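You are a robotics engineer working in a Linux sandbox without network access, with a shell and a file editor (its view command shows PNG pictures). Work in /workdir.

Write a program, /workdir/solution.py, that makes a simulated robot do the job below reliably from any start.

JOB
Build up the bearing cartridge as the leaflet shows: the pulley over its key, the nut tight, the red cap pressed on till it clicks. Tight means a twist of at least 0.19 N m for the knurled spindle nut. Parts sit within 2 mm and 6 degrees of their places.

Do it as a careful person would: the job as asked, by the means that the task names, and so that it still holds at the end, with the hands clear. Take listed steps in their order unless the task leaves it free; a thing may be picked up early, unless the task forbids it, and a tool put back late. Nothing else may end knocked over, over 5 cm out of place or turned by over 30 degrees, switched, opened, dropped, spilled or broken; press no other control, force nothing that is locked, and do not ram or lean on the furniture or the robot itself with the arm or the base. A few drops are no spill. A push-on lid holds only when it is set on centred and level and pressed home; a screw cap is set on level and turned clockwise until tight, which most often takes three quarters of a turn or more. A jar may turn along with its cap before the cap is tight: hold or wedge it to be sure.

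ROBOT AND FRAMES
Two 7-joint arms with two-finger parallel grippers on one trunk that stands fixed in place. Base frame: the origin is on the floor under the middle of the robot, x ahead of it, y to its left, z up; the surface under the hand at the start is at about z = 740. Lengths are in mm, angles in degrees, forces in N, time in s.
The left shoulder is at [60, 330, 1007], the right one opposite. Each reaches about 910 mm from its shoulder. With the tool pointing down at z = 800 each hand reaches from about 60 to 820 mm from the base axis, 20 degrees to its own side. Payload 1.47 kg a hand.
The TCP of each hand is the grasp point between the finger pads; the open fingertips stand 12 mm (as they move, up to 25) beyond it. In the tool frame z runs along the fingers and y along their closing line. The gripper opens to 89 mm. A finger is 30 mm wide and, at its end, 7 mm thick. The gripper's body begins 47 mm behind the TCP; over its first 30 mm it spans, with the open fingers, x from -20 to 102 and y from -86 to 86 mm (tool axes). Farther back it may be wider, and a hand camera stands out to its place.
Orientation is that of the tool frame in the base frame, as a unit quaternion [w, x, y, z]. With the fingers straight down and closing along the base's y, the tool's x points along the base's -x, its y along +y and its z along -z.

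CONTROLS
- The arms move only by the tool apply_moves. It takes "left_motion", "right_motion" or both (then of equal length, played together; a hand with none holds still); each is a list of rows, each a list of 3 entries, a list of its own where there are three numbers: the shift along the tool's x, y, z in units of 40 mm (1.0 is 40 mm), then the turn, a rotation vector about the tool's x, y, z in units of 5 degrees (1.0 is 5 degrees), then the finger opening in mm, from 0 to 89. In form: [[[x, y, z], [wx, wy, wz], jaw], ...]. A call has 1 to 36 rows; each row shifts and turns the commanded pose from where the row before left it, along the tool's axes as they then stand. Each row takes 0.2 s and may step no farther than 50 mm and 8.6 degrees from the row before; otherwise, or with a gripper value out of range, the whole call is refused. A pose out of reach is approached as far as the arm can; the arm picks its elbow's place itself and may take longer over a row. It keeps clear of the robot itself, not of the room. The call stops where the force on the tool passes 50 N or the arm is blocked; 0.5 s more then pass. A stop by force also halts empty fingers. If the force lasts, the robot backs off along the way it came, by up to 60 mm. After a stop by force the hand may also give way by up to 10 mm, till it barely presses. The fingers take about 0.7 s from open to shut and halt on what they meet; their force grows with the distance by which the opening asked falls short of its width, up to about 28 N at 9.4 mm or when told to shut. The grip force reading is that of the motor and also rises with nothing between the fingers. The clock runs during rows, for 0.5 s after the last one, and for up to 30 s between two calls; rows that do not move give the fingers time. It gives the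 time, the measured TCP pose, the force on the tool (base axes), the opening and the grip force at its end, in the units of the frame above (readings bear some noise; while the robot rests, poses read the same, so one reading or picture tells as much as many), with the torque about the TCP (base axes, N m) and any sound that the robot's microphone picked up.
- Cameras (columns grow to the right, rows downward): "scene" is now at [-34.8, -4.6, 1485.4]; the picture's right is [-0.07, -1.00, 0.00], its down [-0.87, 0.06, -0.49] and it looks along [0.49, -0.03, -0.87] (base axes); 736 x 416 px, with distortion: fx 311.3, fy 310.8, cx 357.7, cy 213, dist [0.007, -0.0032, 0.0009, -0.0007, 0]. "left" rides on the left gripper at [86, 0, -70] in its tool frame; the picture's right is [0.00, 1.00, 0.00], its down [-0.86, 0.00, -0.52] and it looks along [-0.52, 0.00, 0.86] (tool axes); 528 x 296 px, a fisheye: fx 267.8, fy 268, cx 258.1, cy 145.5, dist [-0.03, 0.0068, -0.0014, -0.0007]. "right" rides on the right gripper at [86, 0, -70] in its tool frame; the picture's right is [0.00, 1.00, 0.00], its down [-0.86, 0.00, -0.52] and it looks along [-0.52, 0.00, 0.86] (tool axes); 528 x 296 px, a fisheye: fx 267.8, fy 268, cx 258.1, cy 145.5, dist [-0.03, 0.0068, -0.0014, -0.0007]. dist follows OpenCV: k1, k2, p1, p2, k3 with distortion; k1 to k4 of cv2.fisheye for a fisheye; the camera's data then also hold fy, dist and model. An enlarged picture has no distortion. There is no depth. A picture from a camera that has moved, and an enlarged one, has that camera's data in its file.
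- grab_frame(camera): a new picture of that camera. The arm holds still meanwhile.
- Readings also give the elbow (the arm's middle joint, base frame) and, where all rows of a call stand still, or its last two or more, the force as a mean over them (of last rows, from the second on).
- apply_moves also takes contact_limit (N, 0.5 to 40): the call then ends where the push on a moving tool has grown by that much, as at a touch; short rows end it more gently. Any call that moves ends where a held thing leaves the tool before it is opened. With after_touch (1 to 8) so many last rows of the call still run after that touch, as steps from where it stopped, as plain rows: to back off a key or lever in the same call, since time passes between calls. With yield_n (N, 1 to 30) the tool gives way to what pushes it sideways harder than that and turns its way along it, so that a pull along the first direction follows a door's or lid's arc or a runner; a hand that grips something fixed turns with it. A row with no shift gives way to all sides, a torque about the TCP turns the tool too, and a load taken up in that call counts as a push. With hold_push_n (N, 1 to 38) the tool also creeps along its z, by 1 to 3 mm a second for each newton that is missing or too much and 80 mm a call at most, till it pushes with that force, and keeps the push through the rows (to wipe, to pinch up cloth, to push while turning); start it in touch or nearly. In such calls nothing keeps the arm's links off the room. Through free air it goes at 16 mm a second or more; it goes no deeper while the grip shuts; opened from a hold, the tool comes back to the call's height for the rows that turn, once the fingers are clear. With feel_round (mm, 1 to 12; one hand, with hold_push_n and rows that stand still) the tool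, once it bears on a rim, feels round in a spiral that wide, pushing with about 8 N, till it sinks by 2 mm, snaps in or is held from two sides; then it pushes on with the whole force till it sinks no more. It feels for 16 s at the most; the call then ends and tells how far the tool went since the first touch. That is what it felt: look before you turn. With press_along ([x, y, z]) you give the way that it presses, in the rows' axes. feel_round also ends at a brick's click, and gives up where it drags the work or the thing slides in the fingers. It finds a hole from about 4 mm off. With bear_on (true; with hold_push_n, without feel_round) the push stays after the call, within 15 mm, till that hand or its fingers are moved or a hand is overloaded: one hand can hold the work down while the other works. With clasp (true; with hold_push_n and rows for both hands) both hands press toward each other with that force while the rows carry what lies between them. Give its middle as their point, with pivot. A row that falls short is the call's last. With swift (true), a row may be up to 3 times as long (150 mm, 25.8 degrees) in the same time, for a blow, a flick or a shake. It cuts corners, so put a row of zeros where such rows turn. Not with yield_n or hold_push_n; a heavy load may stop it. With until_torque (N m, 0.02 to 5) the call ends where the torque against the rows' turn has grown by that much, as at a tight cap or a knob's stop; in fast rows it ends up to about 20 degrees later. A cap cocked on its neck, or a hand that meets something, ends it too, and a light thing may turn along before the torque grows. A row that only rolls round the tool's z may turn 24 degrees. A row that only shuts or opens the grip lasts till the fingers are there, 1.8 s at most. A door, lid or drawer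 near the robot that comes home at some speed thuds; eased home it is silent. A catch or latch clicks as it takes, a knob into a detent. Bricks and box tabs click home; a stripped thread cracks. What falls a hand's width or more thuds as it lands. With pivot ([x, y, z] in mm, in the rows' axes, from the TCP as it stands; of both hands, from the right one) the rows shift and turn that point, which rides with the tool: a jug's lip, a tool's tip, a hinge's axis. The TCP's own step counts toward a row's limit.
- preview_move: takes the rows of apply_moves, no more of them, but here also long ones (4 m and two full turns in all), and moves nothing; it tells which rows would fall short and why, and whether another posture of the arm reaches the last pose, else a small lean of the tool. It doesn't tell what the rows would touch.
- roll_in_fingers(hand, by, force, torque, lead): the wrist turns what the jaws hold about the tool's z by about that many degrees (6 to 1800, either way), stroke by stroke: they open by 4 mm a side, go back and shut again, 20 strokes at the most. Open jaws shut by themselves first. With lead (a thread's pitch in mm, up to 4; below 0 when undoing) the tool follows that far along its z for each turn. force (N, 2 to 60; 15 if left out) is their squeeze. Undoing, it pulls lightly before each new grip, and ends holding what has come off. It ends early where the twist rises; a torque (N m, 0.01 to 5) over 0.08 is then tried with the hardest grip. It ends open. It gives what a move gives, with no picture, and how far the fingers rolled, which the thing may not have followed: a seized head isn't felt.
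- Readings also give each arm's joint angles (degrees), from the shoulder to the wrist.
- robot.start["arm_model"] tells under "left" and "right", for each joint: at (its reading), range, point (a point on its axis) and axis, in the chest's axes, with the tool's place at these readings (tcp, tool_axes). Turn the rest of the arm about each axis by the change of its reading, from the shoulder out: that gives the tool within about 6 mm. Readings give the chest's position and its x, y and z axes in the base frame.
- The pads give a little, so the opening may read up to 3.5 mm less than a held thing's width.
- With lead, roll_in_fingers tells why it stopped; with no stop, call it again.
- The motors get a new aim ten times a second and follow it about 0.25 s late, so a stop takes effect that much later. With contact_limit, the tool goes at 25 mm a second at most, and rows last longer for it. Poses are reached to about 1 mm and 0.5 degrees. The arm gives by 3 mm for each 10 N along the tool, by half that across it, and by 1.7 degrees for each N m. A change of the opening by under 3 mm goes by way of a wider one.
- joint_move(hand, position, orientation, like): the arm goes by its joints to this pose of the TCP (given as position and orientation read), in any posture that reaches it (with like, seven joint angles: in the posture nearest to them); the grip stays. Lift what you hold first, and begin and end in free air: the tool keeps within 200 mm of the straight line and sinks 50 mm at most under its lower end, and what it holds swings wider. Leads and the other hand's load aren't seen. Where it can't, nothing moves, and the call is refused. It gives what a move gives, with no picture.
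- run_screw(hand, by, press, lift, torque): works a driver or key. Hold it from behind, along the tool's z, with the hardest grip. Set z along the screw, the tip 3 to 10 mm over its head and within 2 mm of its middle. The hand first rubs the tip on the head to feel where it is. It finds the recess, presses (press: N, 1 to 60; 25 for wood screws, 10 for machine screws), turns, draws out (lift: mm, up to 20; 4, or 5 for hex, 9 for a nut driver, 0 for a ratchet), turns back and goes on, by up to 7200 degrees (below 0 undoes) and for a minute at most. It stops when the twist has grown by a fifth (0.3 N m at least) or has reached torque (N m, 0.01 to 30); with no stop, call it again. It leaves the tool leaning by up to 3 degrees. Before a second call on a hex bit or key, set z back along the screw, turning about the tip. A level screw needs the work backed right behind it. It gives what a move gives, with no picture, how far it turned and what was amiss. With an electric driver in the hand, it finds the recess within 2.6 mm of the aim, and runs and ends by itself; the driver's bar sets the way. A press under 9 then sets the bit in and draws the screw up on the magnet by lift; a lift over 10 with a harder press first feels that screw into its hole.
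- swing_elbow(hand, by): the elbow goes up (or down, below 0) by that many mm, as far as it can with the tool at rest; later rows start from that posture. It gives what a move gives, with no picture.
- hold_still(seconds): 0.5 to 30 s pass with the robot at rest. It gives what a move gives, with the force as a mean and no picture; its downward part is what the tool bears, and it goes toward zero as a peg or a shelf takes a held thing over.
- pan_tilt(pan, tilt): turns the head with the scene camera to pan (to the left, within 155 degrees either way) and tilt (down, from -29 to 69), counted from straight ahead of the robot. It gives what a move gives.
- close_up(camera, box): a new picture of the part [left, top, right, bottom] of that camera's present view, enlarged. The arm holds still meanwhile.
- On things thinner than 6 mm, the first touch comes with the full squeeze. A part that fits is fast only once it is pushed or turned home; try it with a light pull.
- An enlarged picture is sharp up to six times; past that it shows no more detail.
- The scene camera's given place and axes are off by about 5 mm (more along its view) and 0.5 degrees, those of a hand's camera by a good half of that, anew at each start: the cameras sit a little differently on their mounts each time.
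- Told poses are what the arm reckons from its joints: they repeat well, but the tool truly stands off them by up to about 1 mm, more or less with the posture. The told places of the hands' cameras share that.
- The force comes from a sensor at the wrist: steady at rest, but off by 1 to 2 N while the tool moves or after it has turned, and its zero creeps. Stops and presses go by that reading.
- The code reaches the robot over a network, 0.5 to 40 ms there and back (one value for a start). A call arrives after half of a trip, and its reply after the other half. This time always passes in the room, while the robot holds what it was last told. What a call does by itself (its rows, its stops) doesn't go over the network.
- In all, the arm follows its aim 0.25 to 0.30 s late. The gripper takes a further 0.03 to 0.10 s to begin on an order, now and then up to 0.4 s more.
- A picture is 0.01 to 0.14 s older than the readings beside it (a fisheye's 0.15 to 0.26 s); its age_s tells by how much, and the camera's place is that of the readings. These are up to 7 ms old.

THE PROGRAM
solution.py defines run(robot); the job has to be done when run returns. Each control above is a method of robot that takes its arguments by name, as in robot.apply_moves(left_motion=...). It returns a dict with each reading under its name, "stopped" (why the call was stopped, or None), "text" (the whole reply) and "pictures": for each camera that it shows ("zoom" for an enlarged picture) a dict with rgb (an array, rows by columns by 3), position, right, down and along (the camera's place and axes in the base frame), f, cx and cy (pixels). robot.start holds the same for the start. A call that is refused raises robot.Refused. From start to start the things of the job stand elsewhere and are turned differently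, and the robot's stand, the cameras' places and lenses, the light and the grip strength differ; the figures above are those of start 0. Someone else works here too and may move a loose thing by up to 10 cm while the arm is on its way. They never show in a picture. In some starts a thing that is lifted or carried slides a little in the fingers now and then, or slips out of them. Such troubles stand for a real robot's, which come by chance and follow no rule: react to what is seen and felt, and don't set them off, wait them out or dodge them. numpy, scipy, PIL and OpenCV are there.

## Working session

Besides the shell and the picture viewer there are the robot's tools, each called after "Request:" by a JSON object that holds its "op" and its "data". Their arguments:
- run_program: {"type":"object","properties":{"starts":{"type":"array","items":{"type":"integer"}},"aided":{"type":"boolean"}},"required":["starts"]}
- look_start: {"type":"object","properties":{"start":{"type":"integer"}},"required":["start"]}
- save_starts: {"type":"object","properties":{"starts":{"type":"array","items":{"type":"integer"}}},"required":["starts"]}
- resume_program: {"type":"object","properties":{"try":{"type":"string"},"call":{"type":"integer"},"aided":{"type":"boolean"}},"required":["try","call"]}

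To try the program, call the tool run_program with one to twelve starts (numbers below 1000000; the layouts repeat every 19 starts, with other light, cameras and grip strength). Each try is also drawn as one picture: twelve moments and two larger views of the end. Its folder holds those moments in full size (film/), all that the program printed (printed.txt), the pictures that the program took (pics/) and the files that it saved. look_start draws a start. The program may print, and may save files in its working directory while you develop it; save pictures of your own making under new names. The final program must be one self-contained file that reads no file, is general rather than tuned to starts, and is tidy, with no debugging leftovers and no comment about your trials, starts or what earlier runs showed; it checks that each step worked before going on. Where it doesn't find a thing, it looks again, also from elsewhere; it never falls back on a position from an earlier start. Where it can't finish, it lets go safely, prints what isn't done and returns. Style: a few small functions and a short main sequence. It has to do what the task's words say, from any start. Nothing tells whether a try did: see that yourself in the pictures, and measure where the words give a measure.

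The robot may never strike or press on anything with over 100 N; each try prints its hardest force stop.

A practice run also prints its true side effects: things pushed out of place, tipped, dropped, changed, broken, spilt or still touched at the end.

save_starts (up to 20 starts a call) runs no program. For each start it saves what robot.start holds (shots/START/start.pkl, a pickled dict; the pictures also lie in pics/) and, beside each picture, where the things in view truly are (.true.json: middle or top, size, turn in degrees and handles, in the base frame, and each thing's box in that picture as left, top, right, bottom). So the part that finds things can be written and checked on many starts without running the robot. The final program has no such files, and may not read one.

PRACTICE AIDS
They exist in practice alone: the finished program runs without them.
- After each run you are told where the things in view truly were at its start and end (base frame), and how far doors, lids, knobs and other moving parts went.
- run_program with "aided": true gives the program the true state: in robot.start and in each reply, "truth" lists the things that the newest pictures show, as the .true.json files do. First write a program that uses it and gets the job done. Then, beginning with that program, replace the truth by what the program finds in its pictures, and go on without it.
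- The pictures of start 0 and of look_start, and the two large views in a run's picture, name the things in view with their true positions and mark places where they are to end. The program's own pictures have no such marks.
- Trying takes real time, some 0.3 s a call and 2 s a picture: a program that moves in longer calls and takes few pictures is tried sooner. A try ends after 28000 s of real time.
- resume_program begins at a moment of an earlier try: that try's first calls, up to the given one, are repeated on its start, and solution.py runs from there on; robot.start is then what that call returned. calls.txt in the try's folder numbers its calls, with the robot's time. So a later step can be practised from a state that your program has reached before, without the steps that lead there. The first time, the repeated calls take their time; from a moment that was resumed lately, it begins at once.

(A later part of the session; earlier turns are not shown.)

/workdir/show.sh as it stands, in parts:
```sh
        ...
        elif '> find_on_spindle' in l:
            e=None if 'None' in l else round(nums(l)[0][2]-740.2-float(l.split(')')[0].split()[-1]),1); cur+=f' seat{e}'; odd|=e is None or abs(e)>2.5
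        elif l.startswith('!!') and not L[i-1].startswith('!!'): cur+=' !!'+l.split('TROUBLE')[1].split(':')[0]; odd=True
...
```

Request:
{"op": "run_program", "data": {"starts": [20,22,24,29,31,32,35,38,40,44,46,53]}}

```text
start 20: the program ran to its end; ended at 1146 s after 717 calls; force stops 0; side effects: none; picture: runs/025_start20/film.png
truly, at the start (base frame, mm): bearing cover middle [557.0, 259.0, 745.0], turned -1.0 degrees; ball bearing middle [417.0, 305.0, 746.0], turned 14.0 degrees; ball bearing middle [515.0, 122.0, 746.0], turned -112.0 degrees; narrow spacer middle [618.0, -73.0, 755.0], turned -105.0 degrees; wide spacer middle [611.0, 436.0, 755.0], turned -67.0 degrees; ball bearing middle [532.0, -295.0, 746.0], turned -15.0 degrees; spindle housing middle [620.0, -238.0, 773.0], turned -111.0 degrees; brass distance ring middle [631.0, 22.0, 747.0], turned 166.0 degrees; bearing cover middle [686.0, -354.0, 745.0], turned 37.0 degrees; toothed pulley middle [336.0, 207.0, 749.0], turned 3.0 degrees; encoder disc middle [582.0, -157.0, 746.0], turned 88.0 degrees; thrust washer middle [371.0, -214.0, 744.0], turned 26.0 degrees; knurled spindle nut middle [514.0, -93.0, 749.0], turned 109.0 degrees; end cap middle [399.0, 18.0, 750.0], turned 69.0 degrees; upright spindle middle [541.0, 20.0, 828.0], turned -90.0 degrees
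truly, at the end (base frame, mm): bearing cover middle [541.0, 21.0, 761.0], turned -15.0 degrees; ball bearing middle [541.0, 21.0, 826.0], turned -50.0 degrees; ball bearing middle [541.0, 21.0, 772.0], turned -109.0 degrees; narrow spacer middle [541.0, 21.0, 805.0], turned -120.0 degrees; wide spacer middle [541.0, 20.0, 805.0], turned -122.0 degrees; ball bearing middle [541.0, 21.0, 784.0], turned 28.0 degrees; spindle housing middle [541.0, 21.0, 799.0], turned -96.0 degrees; brass distance ring middle [541.0, 21.0, 839.0], turned 146.0 degrees; bearing cover middle [541.0, 21.0, 838.0], turned 68.0 degrees; toothed pulley middle [541.0, 21.0, 855.0], turned -97.0 degrees; encoder disc middle [541.0, 21.0, 870.0], turned 99.0 degrees; thrust washer middle [541.0, 21.0, 880.0], turned 36.0 degrees; knurled spindle nut middle [541.0, 21.0, 893.0], turned 116.0 degrees; end cap middle [541.0, 21.0, 914.0], turned 79.0 degrees
The cartridge is built.

start 22: the program ran to its end; ended at 1258 s after 650 calls; force stops 0; side effects: none; picture: runs/025_start22/film.png
truly, at the start (base frame, mm): bearing cover middle [665.0, 266.0, 745.0], turned -11.0 degrees; ball bearing middle [561.0, 300.0, 746.0], turned 102.0 degrees; ball bearing middle [594.0, 395.0, 746.0], turned -129.0 degrees; narrow spacer middle [658.0, -82.0, 755.0], turned 28.0 degrees; wide spacer middle [735.0, 158.0, 755.0], turned -178.0 degrees; ball bearing middle [494.0, -140.0, 746.0], turned -59.0 degrees; spindle housing middle [444.0, -277.0, 773.0], turned 98.0 degrees; brass distance ring middle [534.0, 105.0, 747.0], turned 162.0 degrees; bearing cover middle [637.0, -158.0, 745.0], turned 0.0 degrees; toothed pulley middle [460.0, 112.0, 749.0], turned 9.0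 degrees; encoder disc middle [637.0, -285.0, 746.0], turned 176.0 degrees; thrust washer middle [659.0, 139.0, 744.0], turned 133.0 degrees; knurled spindle nut middle [497.0, -19.0, 749.0], turned 60.0 degrees; end cap middle [533.0, 45.0, 750.0], turned 152.0 degrees; upright spindle middle [641.0, 20.0, 828.0], turned -90.0 degrees; small ring gauge middle [483.0, -467.0, 748.0], turned -84.0 degrees
truly, at the end (base frame, mm): bearing cover middle [641.0, 20.0, 761.0], turned -33.0 degrees; ball bearing middle [641.0, 20.0, 772.0], turned 53.0 degrees; ball bearing middle [641.0, 20.0, 784.0], turned -175.0 degrees; narrow spacer middle [641.0, 20.0, 805.0], turned 35.0 degrees; wide spacer middle [641.0, 21.0, 805.0], turned 174.0 degrees; ball bearing middle [641.0, 20.0, 826.0], turned -40.0 degrees; spindle housing middle [789.0, -64.0, 769.0], turned -15.0 degrees; brass distance ring middle [534.0, 105.0, 747.0], turned 162.0 degrees; bearing cover middle [637.0, -158.0, 745.0], turned 0.0 degrees; toothed pulley middle [460.0, 112.0, 749.0], turned 9.0 degrees; encoder disc middle [637.0, -285.0, 746.0], turned 176.0 degrees; thrust washer middle [659.0, 139.0, 744.0], turned 133.0 degrees; knurled spindle nut middle [497.0, -19.0, 749.0], turned 60.0 degrees; end cap middle [533.0, 45.0, 750.0], turned 152.0 degrees
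With the spindle housing: the part slipped out of the fingers.
With the spindle housing: there is no room to grip the spindle housing.
With the spindle housing: there is no room to grip the spindle housing.
With the spindle housing: there is no room to grip the spindle housing.
With the spindle housing: there is no room to grip the spindle housing.
With the spindle housing: there is no room to grip the spindle housing.
With the spindle housing: there is no room to grip the spindle housing.
With the spindle housing: there is no room to grip the spindle housing.
With the spindle housing: there is no room to grip the spindle housing.
With the spindle housing: there is no room to grip the spindle housing.
With the spindle housing: there is no room to grip the spindle housing.
With the spindle housing: there is no room to grip the spindle housing.
Not done, as the spindle housing would not go on: spindle housing, brass ring, bearing cover, toothed pulley, encoder disc, thrust washer, spindle nut, end cap

start 24: the program ran to its end; ended at 1100 s after 715 calls; force stops 0; side effects: none; picture: runs/025_start24/film.png
truly, at the start (base frame, mm): bearing cover middle [371.0, 208.0, 745.0], turned -98.0 degrees; ball bearing middle [476.0, 347.0, 746.0], turned -152.0 degrees; ball bearing middle [344.0, 70.0, 746.0], turned -18.0 degrees; narrow spacer middle [599.0, -102.0, 755.0], turned -117.0 degrees; wide spacer middle [498.0, 128.0, 755.0], turned 48.0 degrees; ball bearing middle [500.0, -162.0, 746.0], turned -170.0 degrees; spindle housing middle [485.0, -283.0, 773.0], turned 149.0 degrees; brass distance ring middle [645.0, 372.0, 747.0], turned -155.0 degrees; bearing cover middle [594.0, -222.0, 745.0], turned 157.0 degrees; toothed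 pulley middle [709.0, 250.0, 749.0], turned 10.0 degrees; encoder disc middle [408.0, -26.0, 746.0], turned -179.0 degrees; thrust washer middle [395.0, -260.0, 744.0], turned 13.0 degrees; knurled spindle nut middle [646.0, -359.0, 749.0], turned -161.0 degrees; end cap middle [639.0, 25.0, 750.0], turned -48.0 degrees; upright spindle middle [541.0, 20.0, 828.0], turned -90.0 degrees; blue plug gauge middle [463.0, -467.0, 778.0], turned -84.0 degrees
truly, at the end (base frame, mm): bearing cover middle [541.0, 20.0, 761.0], turned -127.0 degrees; ball bearing middle [541.0, 20.0, 826.0], turned 131.0 degrees; ball bearing middle [541.0, 20.0, 772.0], turned -66.0 degrees; narrow spacer middle [541.0, 20.0, 805.0], turned -127.0 degrees; wide spacer middle [542.0, 20.0, 805.0], turned 54.0 degrees; ball bearing middle [541.0, 20.0, 784.0], turned -130.0 degrees; spindle housing middle [541.0, 20.0, 799.0], turned -150.0 degrees; brass distance ring middle [541.0, 20.0, 839.0], turned 167.0 degrees; bearing cover middle [541.0, 20.0, 838.0], turned -170.0 degrees; toothed pulley middle [541.0, 20.0, 855.0], turned -95.0 degrees; encoder disc middle [541.0, 20.0, 870.0], turned -170.0 degrees; thrust washer middle [541.0, 20.0, 880.0], turned 33.0 degrees; knurled spindle nut middle [541.0, 20.0, 893.0], turned -85.0 degrees; end cap middle [541.0, 20.0, 914.0], turned 123.0 degrees
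With the end cap: the end cap is not where it was seen.
The cartridge is built.

start 29: the program ran to its end; ended at 1577 s after 960 calls; force stops 0; side effects: pressed on wallx+ with the arm or base; picture: runs/025_start29/film.png
truly, at the start (base frame, mm): bearing cover middle [468.0, 140.0, 745.0], turned 139.0 degrees; ball bearing middle [493.0, 46.0, 746.0], turned 43.0 degrees; ball bearing middle [485.0, -179.0, 746.0], turned -146.0 degrees; narrow spacer middle [357.0, -18.0, 755.0], turned -52.0 degrees; wide spacer middle [615.0, 240.0, 755.0], turned 178.0 degrees; ball bearing middle [374.0, -356.0, 746.0], turned -19.0 degrees; spindle housing middle [556.0, -449.0, 773.0], turned 99.0 degrees; brass distance ring middle [274.0, 172.0, 747.0], turned 158.0 degrees; bearing cover middle [327.0, -214.0, 745.0], turned 85.0 degrees; toothed pulley middle [391.0, 266.0, 749.0], turned 114.0 degrees; encoder disc middle [616.0, -174.0, 746.0], turned 5.0 degrees; thrust washer middle [578.0, 12.0, 744.0], turned 65.0 degrees; knurled spindle nut middle [491.0, -357.0, 749.0], turned 97.0 degrees; end cap middle [592.0, 314.0, 750.0], turned -108.0 degrees; upright spindle middle [491.0, -80.0, 828.0], turned -90.0 degrees; blue plug gauge middle [413.0, -567.0, 778.0], turned -84.0 degrees
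truly, at the end (base frame, mm): bearing cover middle [491.0, -80.0, 761.0], turned 156.0 degrees; ball bearing middle [491.0, -79.0, 772.0], turned 13.0 degrees; ball bearing middle [491.0, -80.0, 784.0], turned -137.0 degrees; narrow spacer middle [491.0, -80.0, 805.0], turned -17.0 degrees; wide spacer middle [490.0, -80.0, 805.0], turned 131.0 degrees; ball bearing middle [491.0, -79.0, 826.0], turned -10.0 degrees; spindle housing middle [491.0, -79.0, 799.0], turned 136.0 degrees; brass distance ring middle [491.0, -79.0, 839.0], turned 138.0 degrees; bearing cover middle [491.0, -79.0, 838.0], turned 104.0 degrees; toothed pulley middle [491.0, -80.0, 855.0], turned -92.0 degrees; encoder disc middle [491.0, -79.0, 870.0], turned 171.0 degrees; thrust washer middle [491.0, -79.0, 880.0], turned 61.0 degrees; knurled spindle nut middle [491.0, -79.0, 893.0], turned 178.0 degrees; end cap middle [491.0, -79.0, 914.0], turned -146.0 degrees
With the spindle nut: the part slipped out of the fingers.
With the spindle nut: the left arm met something.
With the spindle nut: the part slipped out of the fingers.
With the spindle nut: the left arm met something.
With the spindle nut: the left arm met something.
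With the spindle nut: the left arm met something.
With the spindle nut: the part slipped out of the fingers.
The cartridge is built.

start 31: the program ran to its end; ended at 1058 s after 661 calls; force stops 0; side effects: none; picture: runs/025_start31/film.png
truly, at the start (base frame, mm): bearing cover middle [492.0, 291.0, 745.0], turned 120.0 degrees; ball bearing middle [299.0, 34.0, 746.0], turned -60.0 degrees; ball bearing middle [454.0, 178.0, 746.0], turned -94.0 degrees; narrow spacer middle [360.0, -197.0, 755.0], turned -84.0 degrees; wide spacer middle [514.0, -218.0, 755.0], turned -177.0 degrees; ball bearing middle [394.0, -293.0, 746.0], turned -47.0 degrees; spindle housing middle [460.0, -479.0, 773.0], turned 141.0 degrees; brass distance ring middle [459.0, 77.0, 747.0], turned -49.0 degrees; bearing cover middle [329.0, -472.0, 745.0], turned -137.0 degrees; toothed pulley middle [619.0, 187.0, 749.0], turned 167.0 degrees; encoder disc middle [603.0, -437.0, 746.0], turned 139.0 degrees; thrust washer middle [529.0, -350.0, 744.0], turned -123.0 degrees; knurled spindle nut middle [369.0, -132.0, 749.0], turned 165.0 degrees; end cap middle [364.0, 254.0, 750.0], turned 170.0 degrees; upright spindle middle [491.0, -80.0, 828.0], turned -90.0 degrees; leaflet middle [761.0, -143.0, 873.0], turned -87.0 degrees
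truly, at the end (base frame, mm): bearing cover middle [490.0, -80.0, 761.0], turned 36.0 degrees; ball bearing middle [491.0, -80.0, 772.0], turned -91.0 degrees; ball bearing middle [490.0, -80.0, 784.0], turned -174.0 degrees; narrow spacer middle [490.0, -80.0, 805.0], turned -78.0 degrees; wide spacer middle [491.0, -81.0, 805.0], turned 170.0 degrees; ball bearing middle [491.0, -80.0, 826.0], turned -34.0 degrees; spindle housing middle [491.0, -80.0, 799.0], turned -167.0 degrees; brass distance ring middle [490.0, -80.0, 839.0], turned -93.0 degrees; bearing cover middle [491.0, -81.0, 838.0], turned -104.0 degrees; toothed pulley middle [491.0, -80.0, 855.0], turned -101.0 degrees; encoder disc middle [491.0, -80.0, 870.0], turned 169.0 degrees; thrust washer middle [491.0, -80.0, 880.0], turned -101.0 degrees; knurled spindle nut middle [490.0, -80.0, 893.0], turned 127.0 degrees; end cap middle [490.0, -80.0, 914.0], turned 142.0 degrees
The cartridge is built.

start 32: the program ran to its end; ended at 1037 s after 671 calls; force stops 0; side effects: none; picture: runs/025_start32/film.png
truly, at the start (base frame, mm): bearing cover middle [376.0, -9.0, 745.0], turned -104.0 degrees; ball bearing middle [419.0, 211.0, 746.0], turned -2.0 degrees; ball bearing middle [549.0, -127.0, 746.0], turned 151.0 degrees; narrow spacer middle [310.0, -108.0, 755.0], turned -96.0 degrees; wide spacer middle [506.0, 95.0, 755.0], turned 21.0 degrees; ball bearing middle [416.0, -229.0, 746.0], turned 89.0 degrees; spindle housing middle [650.0, -330.0, 773.0], turned 38.0 degrees; brass distance ring middle [518.0, 240.0, 747.0], turned -156.0 degrees; bearing cover middle [502.0, -344.0, 745.0], turned 53.0 degrees; toothed pulley middle [442.0, 354.0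, 749.0], turned 101.0 degrees; encoder disc middle [377.0, -313.0, 746.0], turned 166.0 degrees; thrust washer middle [431.0, -126.0, 744.0], turned -133.0 degrees; knurled spindle nut middle [294.0, -272.0, 749.0], turned 58.0 degrees; end cap middle [607.0, -54.0, 750.0], turned 86.0 degrees; upright spindle middle [491.0, -30.0, 828.0], turned -90.0 degrees; leaflet middle [741.0, 16.0, 873.0], turned -87.0 degrees
truly, at the end (base frame, mm): bearing cover middle [490.0, -31.0, 838.0], turned -95.0 degrees; ball bearing middle [491.0, -30.0, 784.0], turned -46.0 degrees; ball bearing middle [491.0, -30.0, 772.0], turned 158.0 degrees; narrow spacer middle [491.0, -30.0, 805.0], turned -62.0 degrees; wide spacer middle [491.0, -31.0, 805.0], turned 18.0 degrees; ball bearing middle [491.0, -30.0, 826.0], turned 108.0 degrees; spindle housing middle [491.0, -30.0, 799.0], turned 51.0 degrees; brass distance ring middle [491.0, -30.0, 839.0], turned 153.0 degrees; bearing cover middle [490.0, -30.0, 761.0], turned 91.0 degrees; toothed pulley middle [491.0, -30.0, 855.0], turned -93.0 degrees; encoder disc middle [491.0, -30.0, 870.0], turned -167.0 degrees; thrust washer middle [490.0, -30.0, 880.0], turned -113.0 degrees; knurled spindle nut middle [491.0, -30.0, 893.0], turned 82.0 degrees; end cap middle [491.0, -30.0, 914.0], turned 114.0 degrees
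With the end cap: the end cap is not where it was seen.
The cartridge is built.

start 35: the program ran to its end; ended at 949 s after 605 calls; force stops 0; side effects: none; picture: runs/025_start35/film.png
truly, at the start (base frame, mm): bearing cover middle [558.0, 63.0, 745.0], turned 88.0 degrees; ball bearing middle [301.0, -43.0, 746.0], turned 11.0 degrees; ball bearing middle [445.0, 269.0, 746.0], turned -39.0 degrees; narrow spacer middle [334.0, -210.0, 755.0], turned 158.0 degrees; wide spacer middle [587.0, 172.0, 755.0], turned 10.0 degrees; ball bearing middle [382.0, -64.0, 746.0], turned 1.0 degrees; spindle housing middle [672.0, -348.0, 773.0], turned 13.0 degrees; brass distance ring middle [361.0, 289.0, 747.0], turned -85.0 degrees; bearing cover middle [388.0, 55.0, 745.0], turned -87.0 degrees; toothed pulley middle [554.0, 347.0, 749.0], turned 131.0 degrees; encoder disc middle [466.0, -310.0, 746.0], turned -146.0 degrees; thrust washer middle [475.0, -196.0, 744.0], turned 171.0 degrees; knurled spindle nut middle [322.0, -273.0, 749.0], turned -178.0 degrees; end cap middle [292.0, 221.0, 750.0], turned 97.0 degrees; upright spindle middle [491.0, -30.0, 828.0], turned -90.0 degrees; leaflet middle [745.0, -41.0, 873.0], turned -87.0 degrees
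truly, at the end (base frame, mm): bearing cover middle [491.0, -29.0, 838.0], turned 60.0 degrees; ball bearing middle [491.0, -30.0, 784.0], turned 48.0 degrees; ball bearing middle [491.0, -30.0, 826.0], turned -83.0 degrees; narrow spacer middle [491.0, -30.0, 805.0], turned 165.0 degrees; wide spacer middle [491.0, -30.0, 805.0], turned -12.0 degrees; ball bearing middle [491.0, -30.0, 772.0], turned -9.0 degrees; spindle housing middle [491.0, -30.0, 799.0], turned 63.0 degrees; brass distance ring middle [491.0, -30.0, 839.0], turned -119.0 degrees; bearing cover middle [490.0, -30.0, 761.0], turned -67.0 degrees; toothed pulley middle [491.0, -30.0, 855.0], turned -94.0 degrees; encoder disc middle [491.0, -30.0, 870.0], turned -118.0 degrees; thrust washer middle [490.0, -30.0, 880.0], turned -176.0 degrees; knurled spindle nut middle [491.0, -30.0, 893.0], turned -161.0 degrees; end cap middle [491.0, -30.0, 914.0], turned 66.0 degrees
The cartridge is built.

start 38: the program ran to its end; ended at 1152 s after 727 calls; force stops 0; side effects: none; picture: runs/025_start38/film.png
truly, at the start (base frame, mm): bearing cover middle [468.0, 177.0, 745.0], turned -77.0 degrees; ball bearing middle [489.0, 266.0, 746.0], turned -169.0 degrees; ball bearing middle [478.0, 404.0, 746.0], turned -68.0 degrees; narrow spacer middle [472.0, -142.0, 755.0], turned -120.0 degrees; wide spacer middle [532.0, -101.0, 755.0], turned 90.0 degrees; ball bearing middle [382.0, 188.0, 746.0], turned -173.0 degrees; spindle housing middle [393.0, -303.0, 773.0], turned 90.0 degrees; brass distance ring middle [441.0, -78.0, 747.0], turned -86.0 degrees; bearing cover middle [300.0, -160.0, 745.0], turned -38.0 degrees; toothed pulley middle [295.0, 330.0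, 749.0], turned -171.0 degrees; encoder disc middle [323.0, 5.0, 746.0], turned 121.0 degrees; thrust washer middle [234.0, 56.0, 744.0], turned 122.0 degrees; knurled spindle nut middle [554.0, -202.0, 749.0], turned 162.0 degrees; end cap middle [532.0, 166.0, 750.0], turned 168.0 degrees; upright spindle middle [441.0, 20.0, 828.0], turned -90.0 degrees; leaflet middle [704.0, 70.0, 873.0], turned -86.0 degrees
truly, at the end (base frame, mm): bearing cover middle [440.0, 20.0, 761.0], turned -110.0 degrees; ball bearing middle [440.0, 20.0, 784.0], turned 159.0 degrees; ball bearing middle [440.0, 20.0, 772.0], turned -136.0 degrees; narrow spacer middle [440.0, 20.0, 805.0], turned -123.0 degrees; wide spacer middle [440.0, 20.0, 805.0], turned 99.0 degrees; ball bearing middle [440.0, 20.0, 826.0], turned -178.0 degrees; spindle housing middle [440.0, 20.0, 799.0], turned 127.0 degrees; brass distance ring middle [441.0, 20.0, 839.0], turned -97.0 degrees; bearing cover middle [441.0, 20.0, 838.0], turned -46.0 degrees; toothed pulley middle [440.0, 20.0, 855.0], turned -97.0 degrees; encoder disc middle [441.0, 20.0, 870.0], turned 125.0 degrees; thrust washer middle [441.0, 20.0, 880.0], turned 91.0 degrees; knurled spindle nut middle [440.0, 20.0, 893.0], turned -159.0 degrees; end cap middle [440.0, 20.0, 914.0], turned -164.0 degrees
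The cartridge is built.

start 40: the program ran to its end; ended at 996 s after 629 calls; force stops 0; side effects: none; picture: runs/025_start40/film.png
truly, at the start (base frame, mm): bearing cover middle [785.0, 334.0, 745.0], turned -172.0 degrees; ball bearing middle [544.0, 151.0, 746.0], turned 110.0 degrees; ball bearing middle [576.0, 455.0, 746.0], turned 18.0 degrees; narrow spacer middle [633.0, -283.0, 755.0], turned 156.0 degrees; wide spacer middle [701.0, 429.0, 755.0], turned 1.0 degrees; ball bearing middle [712.0, -27.0, 746.0], turned -52.0 degrees; spindle housing middle [530.0, -97.0, 773.0], turned -109.0 degrees; brass distance ring middle [644.0, 209.0, 747.0], turned -85.0 degrees; bearing cover middle [759.0, -275.0, 745.0], turned 42.0 degrees; toothed pulley middle [576.0, 307.0, 749.0], turned -70.0 degrees; encoder disc middle [496.0, 74.0, 746.0], turned 16.0 degrees; thrust washer middle [638.0, -117.0, 744.0], turned 48.0 degrees; knurled spindle nut middle [434.0, -177.0, 749.0], turned 91.0 degrees; end cap middle [660.0, 288.0, 750.0], turned 70.0 degrees; upright spindle middle [641.0, 120.0, 828.0], turned -90.0 degrees
truly, at the end (base frame, mm): bearing cover middle [641.0, 121.0, 838.0], turned 155.0 degrees; ball bearing middle [641.0, 121.0, 784.0], turned 98.0 degrees; ball bearing middle [641.0, 121.0, 772.0], turned -47.0 degrees; narrow spacer middle [641.0, 121.0, 805.0], turned 177.0 degrees; wide spacer middle [640.0, 121.0, 805.0], turned -41.0 degrees; ball bearing middle [641.0, 121.0, 826.0], turned -51.0 degrees; spindle housing middle [641.0, 121.0, 799.0], turned -99.0 degrees; brass distance ring middle [641.0, 121.0, 839.0], turned -76.0 degrees; bearing cover middle [641.0, 121.0, 761.0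], turned 87.0 degrees; toothed pulley middle [641.0, 121.0, 855.0], turned -102.0 degrees; encoder disc middle [641.0, 121.0, 870.0], turned 14.0 degrees; thrust washer middle [641.0, 121.0, 880.0], turned 58.0 degrees; knurled spindle nut middle [641.0, 121.0, 893.0], turned 121.0 degrees; end cap middle [641.0, 121.0, 914.0], turned 48.0 degrees
The cartridge is built.

start 44: the program ran to its end; ended at 1175 s after 712 calls; force stops 0; side effects: none; picture: runs/025_start44/film.png
truly, at the start (base frame, mm): bearing cover middle [269.0, 124.0, 745.0], turned -177.0 degrees; ball bearing middle [517.0, 500.0, 746.0], turned -112.0 degrees; ball bearing middle [316.0, 280.0, 746.0], turned 131.0 degrees; narrow spacer middle [299.0, -87.0, 755.0], turned -118.0 degrees; wide spacer middle [475.0, 407.0, 755.0], turned 82.0 degrees; ball bearing middle [238.0, -224.0, 746.0], turned 35.0 degrees; spindle housing middle [499.0, -188.0, 773.0], turned -155.0 degrees; brass distance ring middle [386.0, 205.0, 747.0], turned 154.0 degrees; bearing cover middle [496.0, -65.0, 745.0], turned -109.0 degrees; toothed pulley middle [271.0, 32.0, 749.0], turned 71.0 degrees; encoder disc middle [403.0, -212.0, 746.0], turned -47.0 degrees; thrust washer middle [528.0, 18.0, 744.0], turned -35.0 degrees; knurled spindle nut middle [391.0, -118.0, 749.0], turned -123.0 degrees; end cap middle [305.0, 405.0, 750.0], turned 36.0 degrees; upright spindle middle [441.0, 70.0, 828.0], turned -90.0 degrees; blue plug gauge middle [363.0, -417.0, 778.0], turned -84.0 degrees
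truly, at the end (base frame, mm): bearing cover middle [442.0, 70.0, 838.0], turned 149.0 degrees; ball bearing middle [442.0, 70.0, 784.0], turned 171.0 degrees; ball bearing middle [442.0, 70.0, 826.0], turned 146.0 degrees; narrow spacer middle [441.0, 70.0, 805.0], turned -120.0 degrees; wide spacer middle [442.0, 70.0, 805.0], turned 21.0 degrees; ball bearing middle [442.0, 70.0, 772.0], turned 63.0 degrees; spindle housing middle [442.0, 70.0, 799.0], turned -118.0 degrees; brass distance ring middle [442.0, 70.0, 839.0], turned 116.0 degrees; bearing cover middle [442.0, 70.0, 761.0], turned -74.0 degrees; toothed pulley middle [441.0, 70.0, 855.0], turned -94.0 degrees; encoder disc middle [442.0, 70.0, 870.0], turned -23.0 degrees; thrust washer middle [442.0, 70.0, 880.0], turned 90.0 degrees; knurled spindle nut middle [441.0, 70.0, 893.0], turned -107.0 degrees; end cap middle [441.0, 70.0, 914.0], turned -21.0 degrees
With the ball bearing: the left arm met something on its way down to the ball bearing.
With the ball bearing: the ball bearing is not where it was seen.
With the bearing cover: the right arm met something on its way down to the bearing cover.
The cartridge is built.

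start 46: the program ran to its end; ended at 1279 s after 817 calls; force stops 0; side effects: none; picture: runs/025_start46/film.png
truly, at the start (base frame, mm): bearing cover middle [506.0, 419.0, 745.0], turned -133.0 degrees; ball bearing middle [344.0, -57.0, 746.0], turned -11.0 degrees; ball bearing middle [366.0, 285.0, 746.0], turned -23.0 degrees; narrow spacer middle [252.0, -241.0, 755.0], turned 89.0 degrees; wide spacer middle [412.0, 186.0, 755.0], turned -93.0 degrees; ball bearing middle [300.0, 64.0, 746.0], turned 7.0 degrees; spindle housing middle [363.0, -386.0, 773.0], turned -99.0 degrees; brass distance ring middle [441.0, 253.0, 747.0], turned 119.0 degrees; bearing cover middle [525.0, -104.0, 745.0], turned 126.0 degrees; toothed pulley middle [286.0, 195.0, 749.0], turned 158.0 degrees; encoder disc middle [474.0, -222.0, 746.0], turned 116.0 degrees; thrust washer middle [523.0, 66.0, 744.0], turned 2.0 degrees; knurled spindle nut middle [378.0, -140.0, 749.0], turned -148.0 degrees; end cap middle [304.0, 120.0, 750.0], turned 101.0 degrees; upright spindle middle [441.0, 20.0, 828.0], turned -90.0 degrees; leaflet middle [722.0, 54.0, 873.0], turned -97.0 degrees
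truly, at the end (base frame, mm): bearing cover middle [441.0, 20.0, 761.0], turned 166.0 degrees; ball bearing middle [441.0, 20.0, 772.0], turned 19.0 degrees; ball bearing middle [441.0, 20.0, 826.0], turned -16.0 degrees; narrow spacer middle [441.0, 20.0, 805.0], turned 135.0 degrees; wide spacer middle [441.0, 20.0, 805.0], turned -128.0 degrees; ball bearing middle [441.0, 20.0, 784.0], turned -16.0 degrees; spindle housing middle [441.0, 20.0, 799.0], turned -99.0 degrees; brass distance ring middle [441.0, 20.0, 839.0], turned 117.0 degrees; bearing cover middle [442.0, 20.0, 838.0], turned 137.0 degrees; toothed pulley middle [441.0, 20.0, 855.0], turned -96.0 degrees; encoder disc middle [441.0, 20.0, 870.0], turned 35.0 degrees; thrust washer middle [441.0, 20.0, 880.0], turned -87.0 degrees; knurled spindle nut middle [441.0, 20.0, 893.0], turned -141.0 degrees; end cap middle [441.0, 20.0, 914.0], turned 82.0 degrees
With the ball bearing: the part slipped out of the fingers.
With the ball bearing: the part slipped out of the fingers.
With the ball bearing: the part slipped out of the fingers.
With the encoder disc: the part slipped out of the fingers.
With the encoder disc: the encoder disc is not where it was seen.
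The cartridge is built.

start 53: the program ran to its end; ended at 1718 s after 1191 calls; force stops 0; side effects: none; picture: runs/025_start53/film.png
truly, at the start (base frame, mm): bearing cover middle [550.0, 192.0, 745.0], turned 94.0 degrees; ball bearing middle [460.0, 376.0, 746.0], turned 47.0 degrees; ball bearing middle [488.0, 47.0, 746.0], turned -94.0 degrees; narrow spacer middle [686.0, -414.0, 755.0], turned 146.0 degrees; wide spacer middle [828.0, 216.0, 755.0], turned 164.0 degrees; ball bearing middle [425.0, -341.0, 746.0], turned -159.0 degrees; spindle housing middle [662.0, -214.0, 773.0], turned -65.0 degrees; brass distance ring middle [436.0, -26.0, 747.0], turned 98.0 degrees; bearing cover middle [700.0, -27.0, 745.0], turned 5.0 degrees; toothed pulley middle [727.0, 300.0, 749.0], turned -143.0 degrees; encoder disc middle [551.0, -166.0, 746.0], turned 69.0 degrees; thrust washer middle [432.0, 135.0, 744.0], turned -120.0 degrees; knurled spindle nut middle [408.0, -122.0, 749.0], turned 28.0 degrees; end cap middle [568.0, 89.0, 750.0], turned 57.0 degrees; upright spindle middle [591.0, -30.0, 828.0], turned -90.0 degrees; blue plug gauge middle [513.0, -517.0, 778.0], turned -84.0 degrees
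truly, at the end (base frame, mm): bearing cover middle [591.0, -30.0, 761.0], turned 96.0 degrees; ball bearing middle [591.0, -30.0, 772.0], turned -33.0 degrees; ball bearing middle [591.0, -30.0, 784.0], turned -76.0 degrees; narrow spacer middle [591.0, -30.0, 805.0], turned -178.0 degrees; wide spacer middle [591.0, -30.0, 805.0], turned 138.0 degrees; ball bearing middle [591.0, -30.0, 826.0], turned -132.0 degrees; spindle housing middle [591.0, -30.0, 799.0], turned -50.0 degrees; brass distance ring middle [591.0, -30.0, 839.0], turned 113.0 degrees; bearing cover middle [592.0, -29.0, 838.0], turned -23.0 degrees; toothed pulley middle [591.0, -30.0, 855.0], turned -91.0 degrees; encoder disc middle [591.0, -30.0, 870.0], turned -65.0 degrees; thrust washer middle [591.0, -30.0, 880.0], turned -143.0 degrees; knurled spindle nut middle [591.0, -30.0, 893.0], turned 28.0 degrees; end cap middle [156.0, 167.0, 57.0], turned 90.0 degrees
With the bearing cover: the part slipped out of the fingers.
With the bearing cover: the part slipped out of the fingers.
With the ball bearing: the part slipped out of the fingers.
With the toothed pulley: the part slipped out of the fingers.
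With the encoder disc: the part slipped out of the fingers.
With the end cap: the part slipped out of the fingers.
With the end cap: the end cap is not where it was seen.
With the end cap: the end cap is not where it was seen.
With the end cap: the part slipped out of the fingers.
With the end cap: no end cap is to be seen.
With the end cap: no end cap is to be seen.
With the end cap: no end cap is to be seen.
With the end cap: no end cap is to be seen.
With the end cap: no end cap is to be seen.
With the end cap: no end cap is to be seen.
With the end cap: no end cap is to be seen.
With the end cap: no end cap is to be seen.
Not done, as the end cap would not go on: end cap
```

```bash
cd /workdir; sed -i 's/abs(e)>2.5/abs(e)>5/' show.sh; ./show.sh '025_*' | sed -E 's/( T){6,}/ T×many/g; s/ SIDE//2g' | grep -v 'SET_DOWN T [lr][0-9]*/[0-9]* seat[-0-9.]*$' | grep -v '^  cap#[0-9]* [lr]0/[0-9]* <snap#[0-9]*> seat[-0-9.]* END' | sed 's/the held thing left the tool/left/g; s/ !! the part slipped out of the fingers//' | cut -c1-200
```

```text
025_start20
  cover#43 SIDE l63/24 seat4.1
  ring#428 SIDE r63/6 seat2.0
  nut#646 r0/23 T [the twist at the wrist rose to#675] seat2.5
025_start22
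  cover#43 SIDE l63/23 seat3.6
  housing#346 SIDE l63/23 [left#380] <thud#380> seatNone
  housing#386 SIDE fallen ([779.7 -61.5 740. ] 80 0.23) STAND_UP N0/-inf !! there is no room to grip the spindle housing seatNone
  housing#410 SIDE fallen ([779.7 -61.5 740. ] 80 0.23) STAND_UP N0/-inf !! there is no room to grip the spindle housing seatNone
  housing#434 SIDE fallen ([778.9 -61.3 740. ] 80 0.23) STAND_UP N0/-inf !! there is no room to grip the spindle housing seatNone
  housing#458 SIDE fallen ([779.7 -61.5 740. ] 80 0.22) STAND_UP N0/-inf !! there is no room to grip the spindle housing seatNone
  housing#482 SIDE fallen ([781.1 -62.9 740. ] 75 0.22) STAND_UP N0/-inf !! there is no room to grip the spindle housing seatNone
  housing#506 SIDE fallen ([779.5 -61.5 740. ] 80 0.23) STAND_UP N0/-inf !! there is no room to grip the spindle housing seatNone
  housing#530 SIDE fallen ([778.9 -61.3 740. ] 80 0.23) STAND_UP N0/-inf !! there is no room to grip the spindle housing seatNone
  housing#554 SIDE fallen ([779.3 -61.5 740. ] 80 0.23) STAND_UP N0/-inf !! there is no room to grip the spindle housing seatNone
  housing#578 SIDE fallen ([779.7 -61.5 740. ] 80 0.23) STAND_UP N0/-inf !! there is no room to grip the spindle housing seatNone
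  housing#602 SIDE fallen ([779.1 -61.3 740. ] 80 0.23) STAND_UP N0/-inf !! there is no room to grip the spindle housing seatNone
  housing#626 SIDE fallen ([779.7 -61.5 740. ] 80 0.23) STAND_UP N0/-inf !! there is no room to grip the spindle housing seatNone END real 2466
025_start24
  cover#43 SIDE r63/24 seat4.6
  pulley#466 SIDE l0/22 T T seat-0.4
  nut#610 SIDE r0/22 T [the twist at the wrist rose to#648] seat1.6
  cap#656 SIDE l0/16 f0.09 !! the end cap is not where it was seen seatNone
  cap#682 r0/15 f0.29 <snap#707> seat1.6 END real 2254
025_start29
  bearing#127 r63/24 SLID0.58>0.69/0°dz-1.8 seat0.5
  wide#211 SIDE l63/24 SLID0.49>0.56/1°dz-1.4 seat-0.5
  housing#336 r63/24 SLID0.47>0.6/1°dz-1.5 seat0.0
  cover#421 l63/24 SLID0.57>0.65/1°dz-1.7 seat-2.0
  disc#507 r0/21 f0.29 SLID0.31>0.39/0°dz-3.2 seat-2.5
  nut#580 r0/24 <thud#599> [left#600] seatNone
  nut#606 r0/24 r0/24 [the arm was blocked (forearm o#640] !! the left arm met something SET_DOWN T seatNone
  nut#658 r0/24 r0/24 [left#687] seatNone
  nut#694 r0/24 r0/24 [the arm was blocked (forearm o#728] !! the left arm met something SET_DOWN T seatNone
  nut#746 r0/24 r0/24 [the arm was blocked (forearm o#781] !! the left arm met something SET_DOWN T seatNone
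  nut#799 r0/24 r0/24 [the arm was blocked (forearm o#832] !! the left arm met something SET_DOWN T seatNone
  nut#850 r0/24 r0/24 [left#879] <thud#879> seatNone
  nut#885 r0/24 T [the twist at the wrist rose to#916] seat2.0
025_start31
  nut#590 r0/23 T [the twist at the wrist rose to#618] seat1.2
025_start32
  disc#453 SIDE r0/23 seat0.2
  washer#495 SIDE r0/23 SLID0.25>0.49/0°dz-3.1 seat0.2
  nut#540 SIDE l0/22 f0.26 T [the twist at the wrist rose to#576] seat0.3
  cap#584 SIDE r0/10 f0.08 !! the end cap is not where it was seen seatNone
  cap#612 r63/8 SET_DOWN T l0/23 SLID0.48>0.58/1°dz-1.1 <snap#663> seat1.3 END real 2255
025_start35
  nut#526 r0/22 T [the twist at the wrist rose to#559] seat0.4
  cap#567 r0/23 f0.27 <snap#597> seat0.9 END real 1954
025_start38
  narrow#168 l63/23 SLID0.46>0.58/0°dz-2.6 seat-3.2
  cover#410 l0/23 SET_DOWN T l63/23 SLID0.56>0.68/-0°dz-1.3 seat-1.2
  pulley#467 r25/22 SET_DOWN T l0/19 T×many seat-0.7
  disc#552 l0/24 SLID0.35>0.42/0°dz-1.4 seat0.8
  nut#625 r0/23 T [the twist at the wrist rose to#660] seat0.9
  cap#668 r63/15 SET_DOWN T l0/24 <snap#719> seat-0.2 END real 2373
025_start40
  narrow#171 r63/23 tip(-0.3,-1.1;0.43) seat0.2
  wide#213 l63/23 SLID0.51>0.58/0°dz-1.4 seat0.2
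  bearing#253 r63/23 SLID0.56>0.69/0°dz-1.9 seat-0.3
  housing#296 l63/24 SLID0.5>0.6/0°dz-1.3 seat-1.3
  cover#377 l63/23 SLID0.6>0.67/-0°dz-1.1 seat-0.3
  washer#497 r0/22 SET_DOWN T l0/22 SLID0.41>0.51/-0°dz-2.3 seat-1.8
  nut#552 l0/22 f0.26 T [the twist at the wrist rose to#582] seat2.2
025_start44
  bearing#123 l63/7 T !! the left arm met something on its way down to the ball bearing seatNone
  bearing#147 l0/24 f0.07 !! the ball bearing is not where it was seen seatNone
  cover#450 r63/15 T !! the right arm met something on its way down to the bearing cover seatNone
  nut#637 r0/23 tip(-1.4,-1.2;0.34) T [the twist at the wrist rose to#667] seat2.4
  cap#677 l0/20 f0.29 <snap#704> seat0.4 END real 2362
025_start46
  bearing#126 r63/22 [left#144] seatNone
  bearing#150 r63/23 [left#169] seatNone
  bearing#175 r63/23 [left#195] <thud#195> seatNone
  wide#287 r63/24 SLID0.51>0.58/0°dz-1.5 seat2.9
  pulley#511 r0/23 SLID0.1>0.43/-1°dz-6.1 T T T T T seat-2.1
  disc#568 r0/23 [left#586] <thud#586> seatNone
  disc#592 SIDE fallen ([239.5 -47.2 740. ] 80 0.21) l0/24 SET_DOWN T seatNone
  disc#653 r0/23 f0.05 !! the encoder disc is not where it was seen seatNone
  nut#746 r0/23 tip(-1.6,-1.5;0.34) T [the twist at the wrist rose to#776] seat1.9
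  cap#784 r0/23 f0.29 <snap#809> seat-0.1 END real 2596
025_start53
  cover#43 SIDE l63/24 [left#68] seatNone
  cover#74 SIDE l63/24 <thud#99> [left#100] seatNone
  cover#106 SIDE l63/24 SLID0.42>0.68/1°dz-2.6 seat0.3
  bearing#155 SIDE l63/24 [left#185] seatNone
  housing#436 SIDE r63/24 T×many seat-0.9
  pulley#613 l0/22 [left#641] seatNone
  disc#700 r0/22 [left#719] <thud#719> seatNone
  disc#725 SIDE fallen ([ 542.9 -249.   740. ] 160 0.26) r0/24 SET_DOWN T seatNone
  nut#865 r0/22 T [the twist at the wrist rose to#895] seat1.1
  cap#903 l0/22 [left#922] seatNone
  cap#929 l0/22 f0.24 !! the end cap is not where it was seen seatNone
  cap#945 l0/22 f0.25 !! the end cap is not where it was seen seatNone
  cap#961 SIDE fallen ([598.9  75.7 740. ] 160 0.39) f0.23 STAND_UP r-27/21 fallen ([600.1  75.7 740. ] 160 0.30) [left#993] <thud, thud#993> seatNone
  cap#999 SIDE fallen ([ 686.5 -634.1  740. ] 35 0.27) f0.16 !! no end cap is to be seen seatNone
  cap#1023 SIDE fallen ([ 319.5 -239.8  740. ] 95 0.22) f0.14 !! no end cap is to be seen seatNone
  cap#1047 SIDE fallen ([300.6 330.9 740. ] 135 0.29) f0.16 !! no end cap is to be seen seatNone
  cap#1071 SIDE fallen ([ 687.5 -634.9  740. ] 20 0.27) f0.17 !! no end cap is to be seen seatNone
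  cap#1095 SIDE fallen ([316.7  64.2 740. ] 85 0.22) f0.14 !! no end cap is to be seen seatNone
  cap#1119 SIDE fallen ([ 686.4 -634.1  740. ] 35 0.27) f0.16 !! no end cap is to be seen seatNone
  cap#1143 SIDE fallen ([ 692.4 -630.3  740. ] 50 0.27) f0.16 !! no end cap is to be seen seatNone
  cap#1167 SIDE fallen ([ 686.4 -634.1  740. ] 35 0.28) f0.16 !! no end cap is to be seen seatNone END real 3227
```

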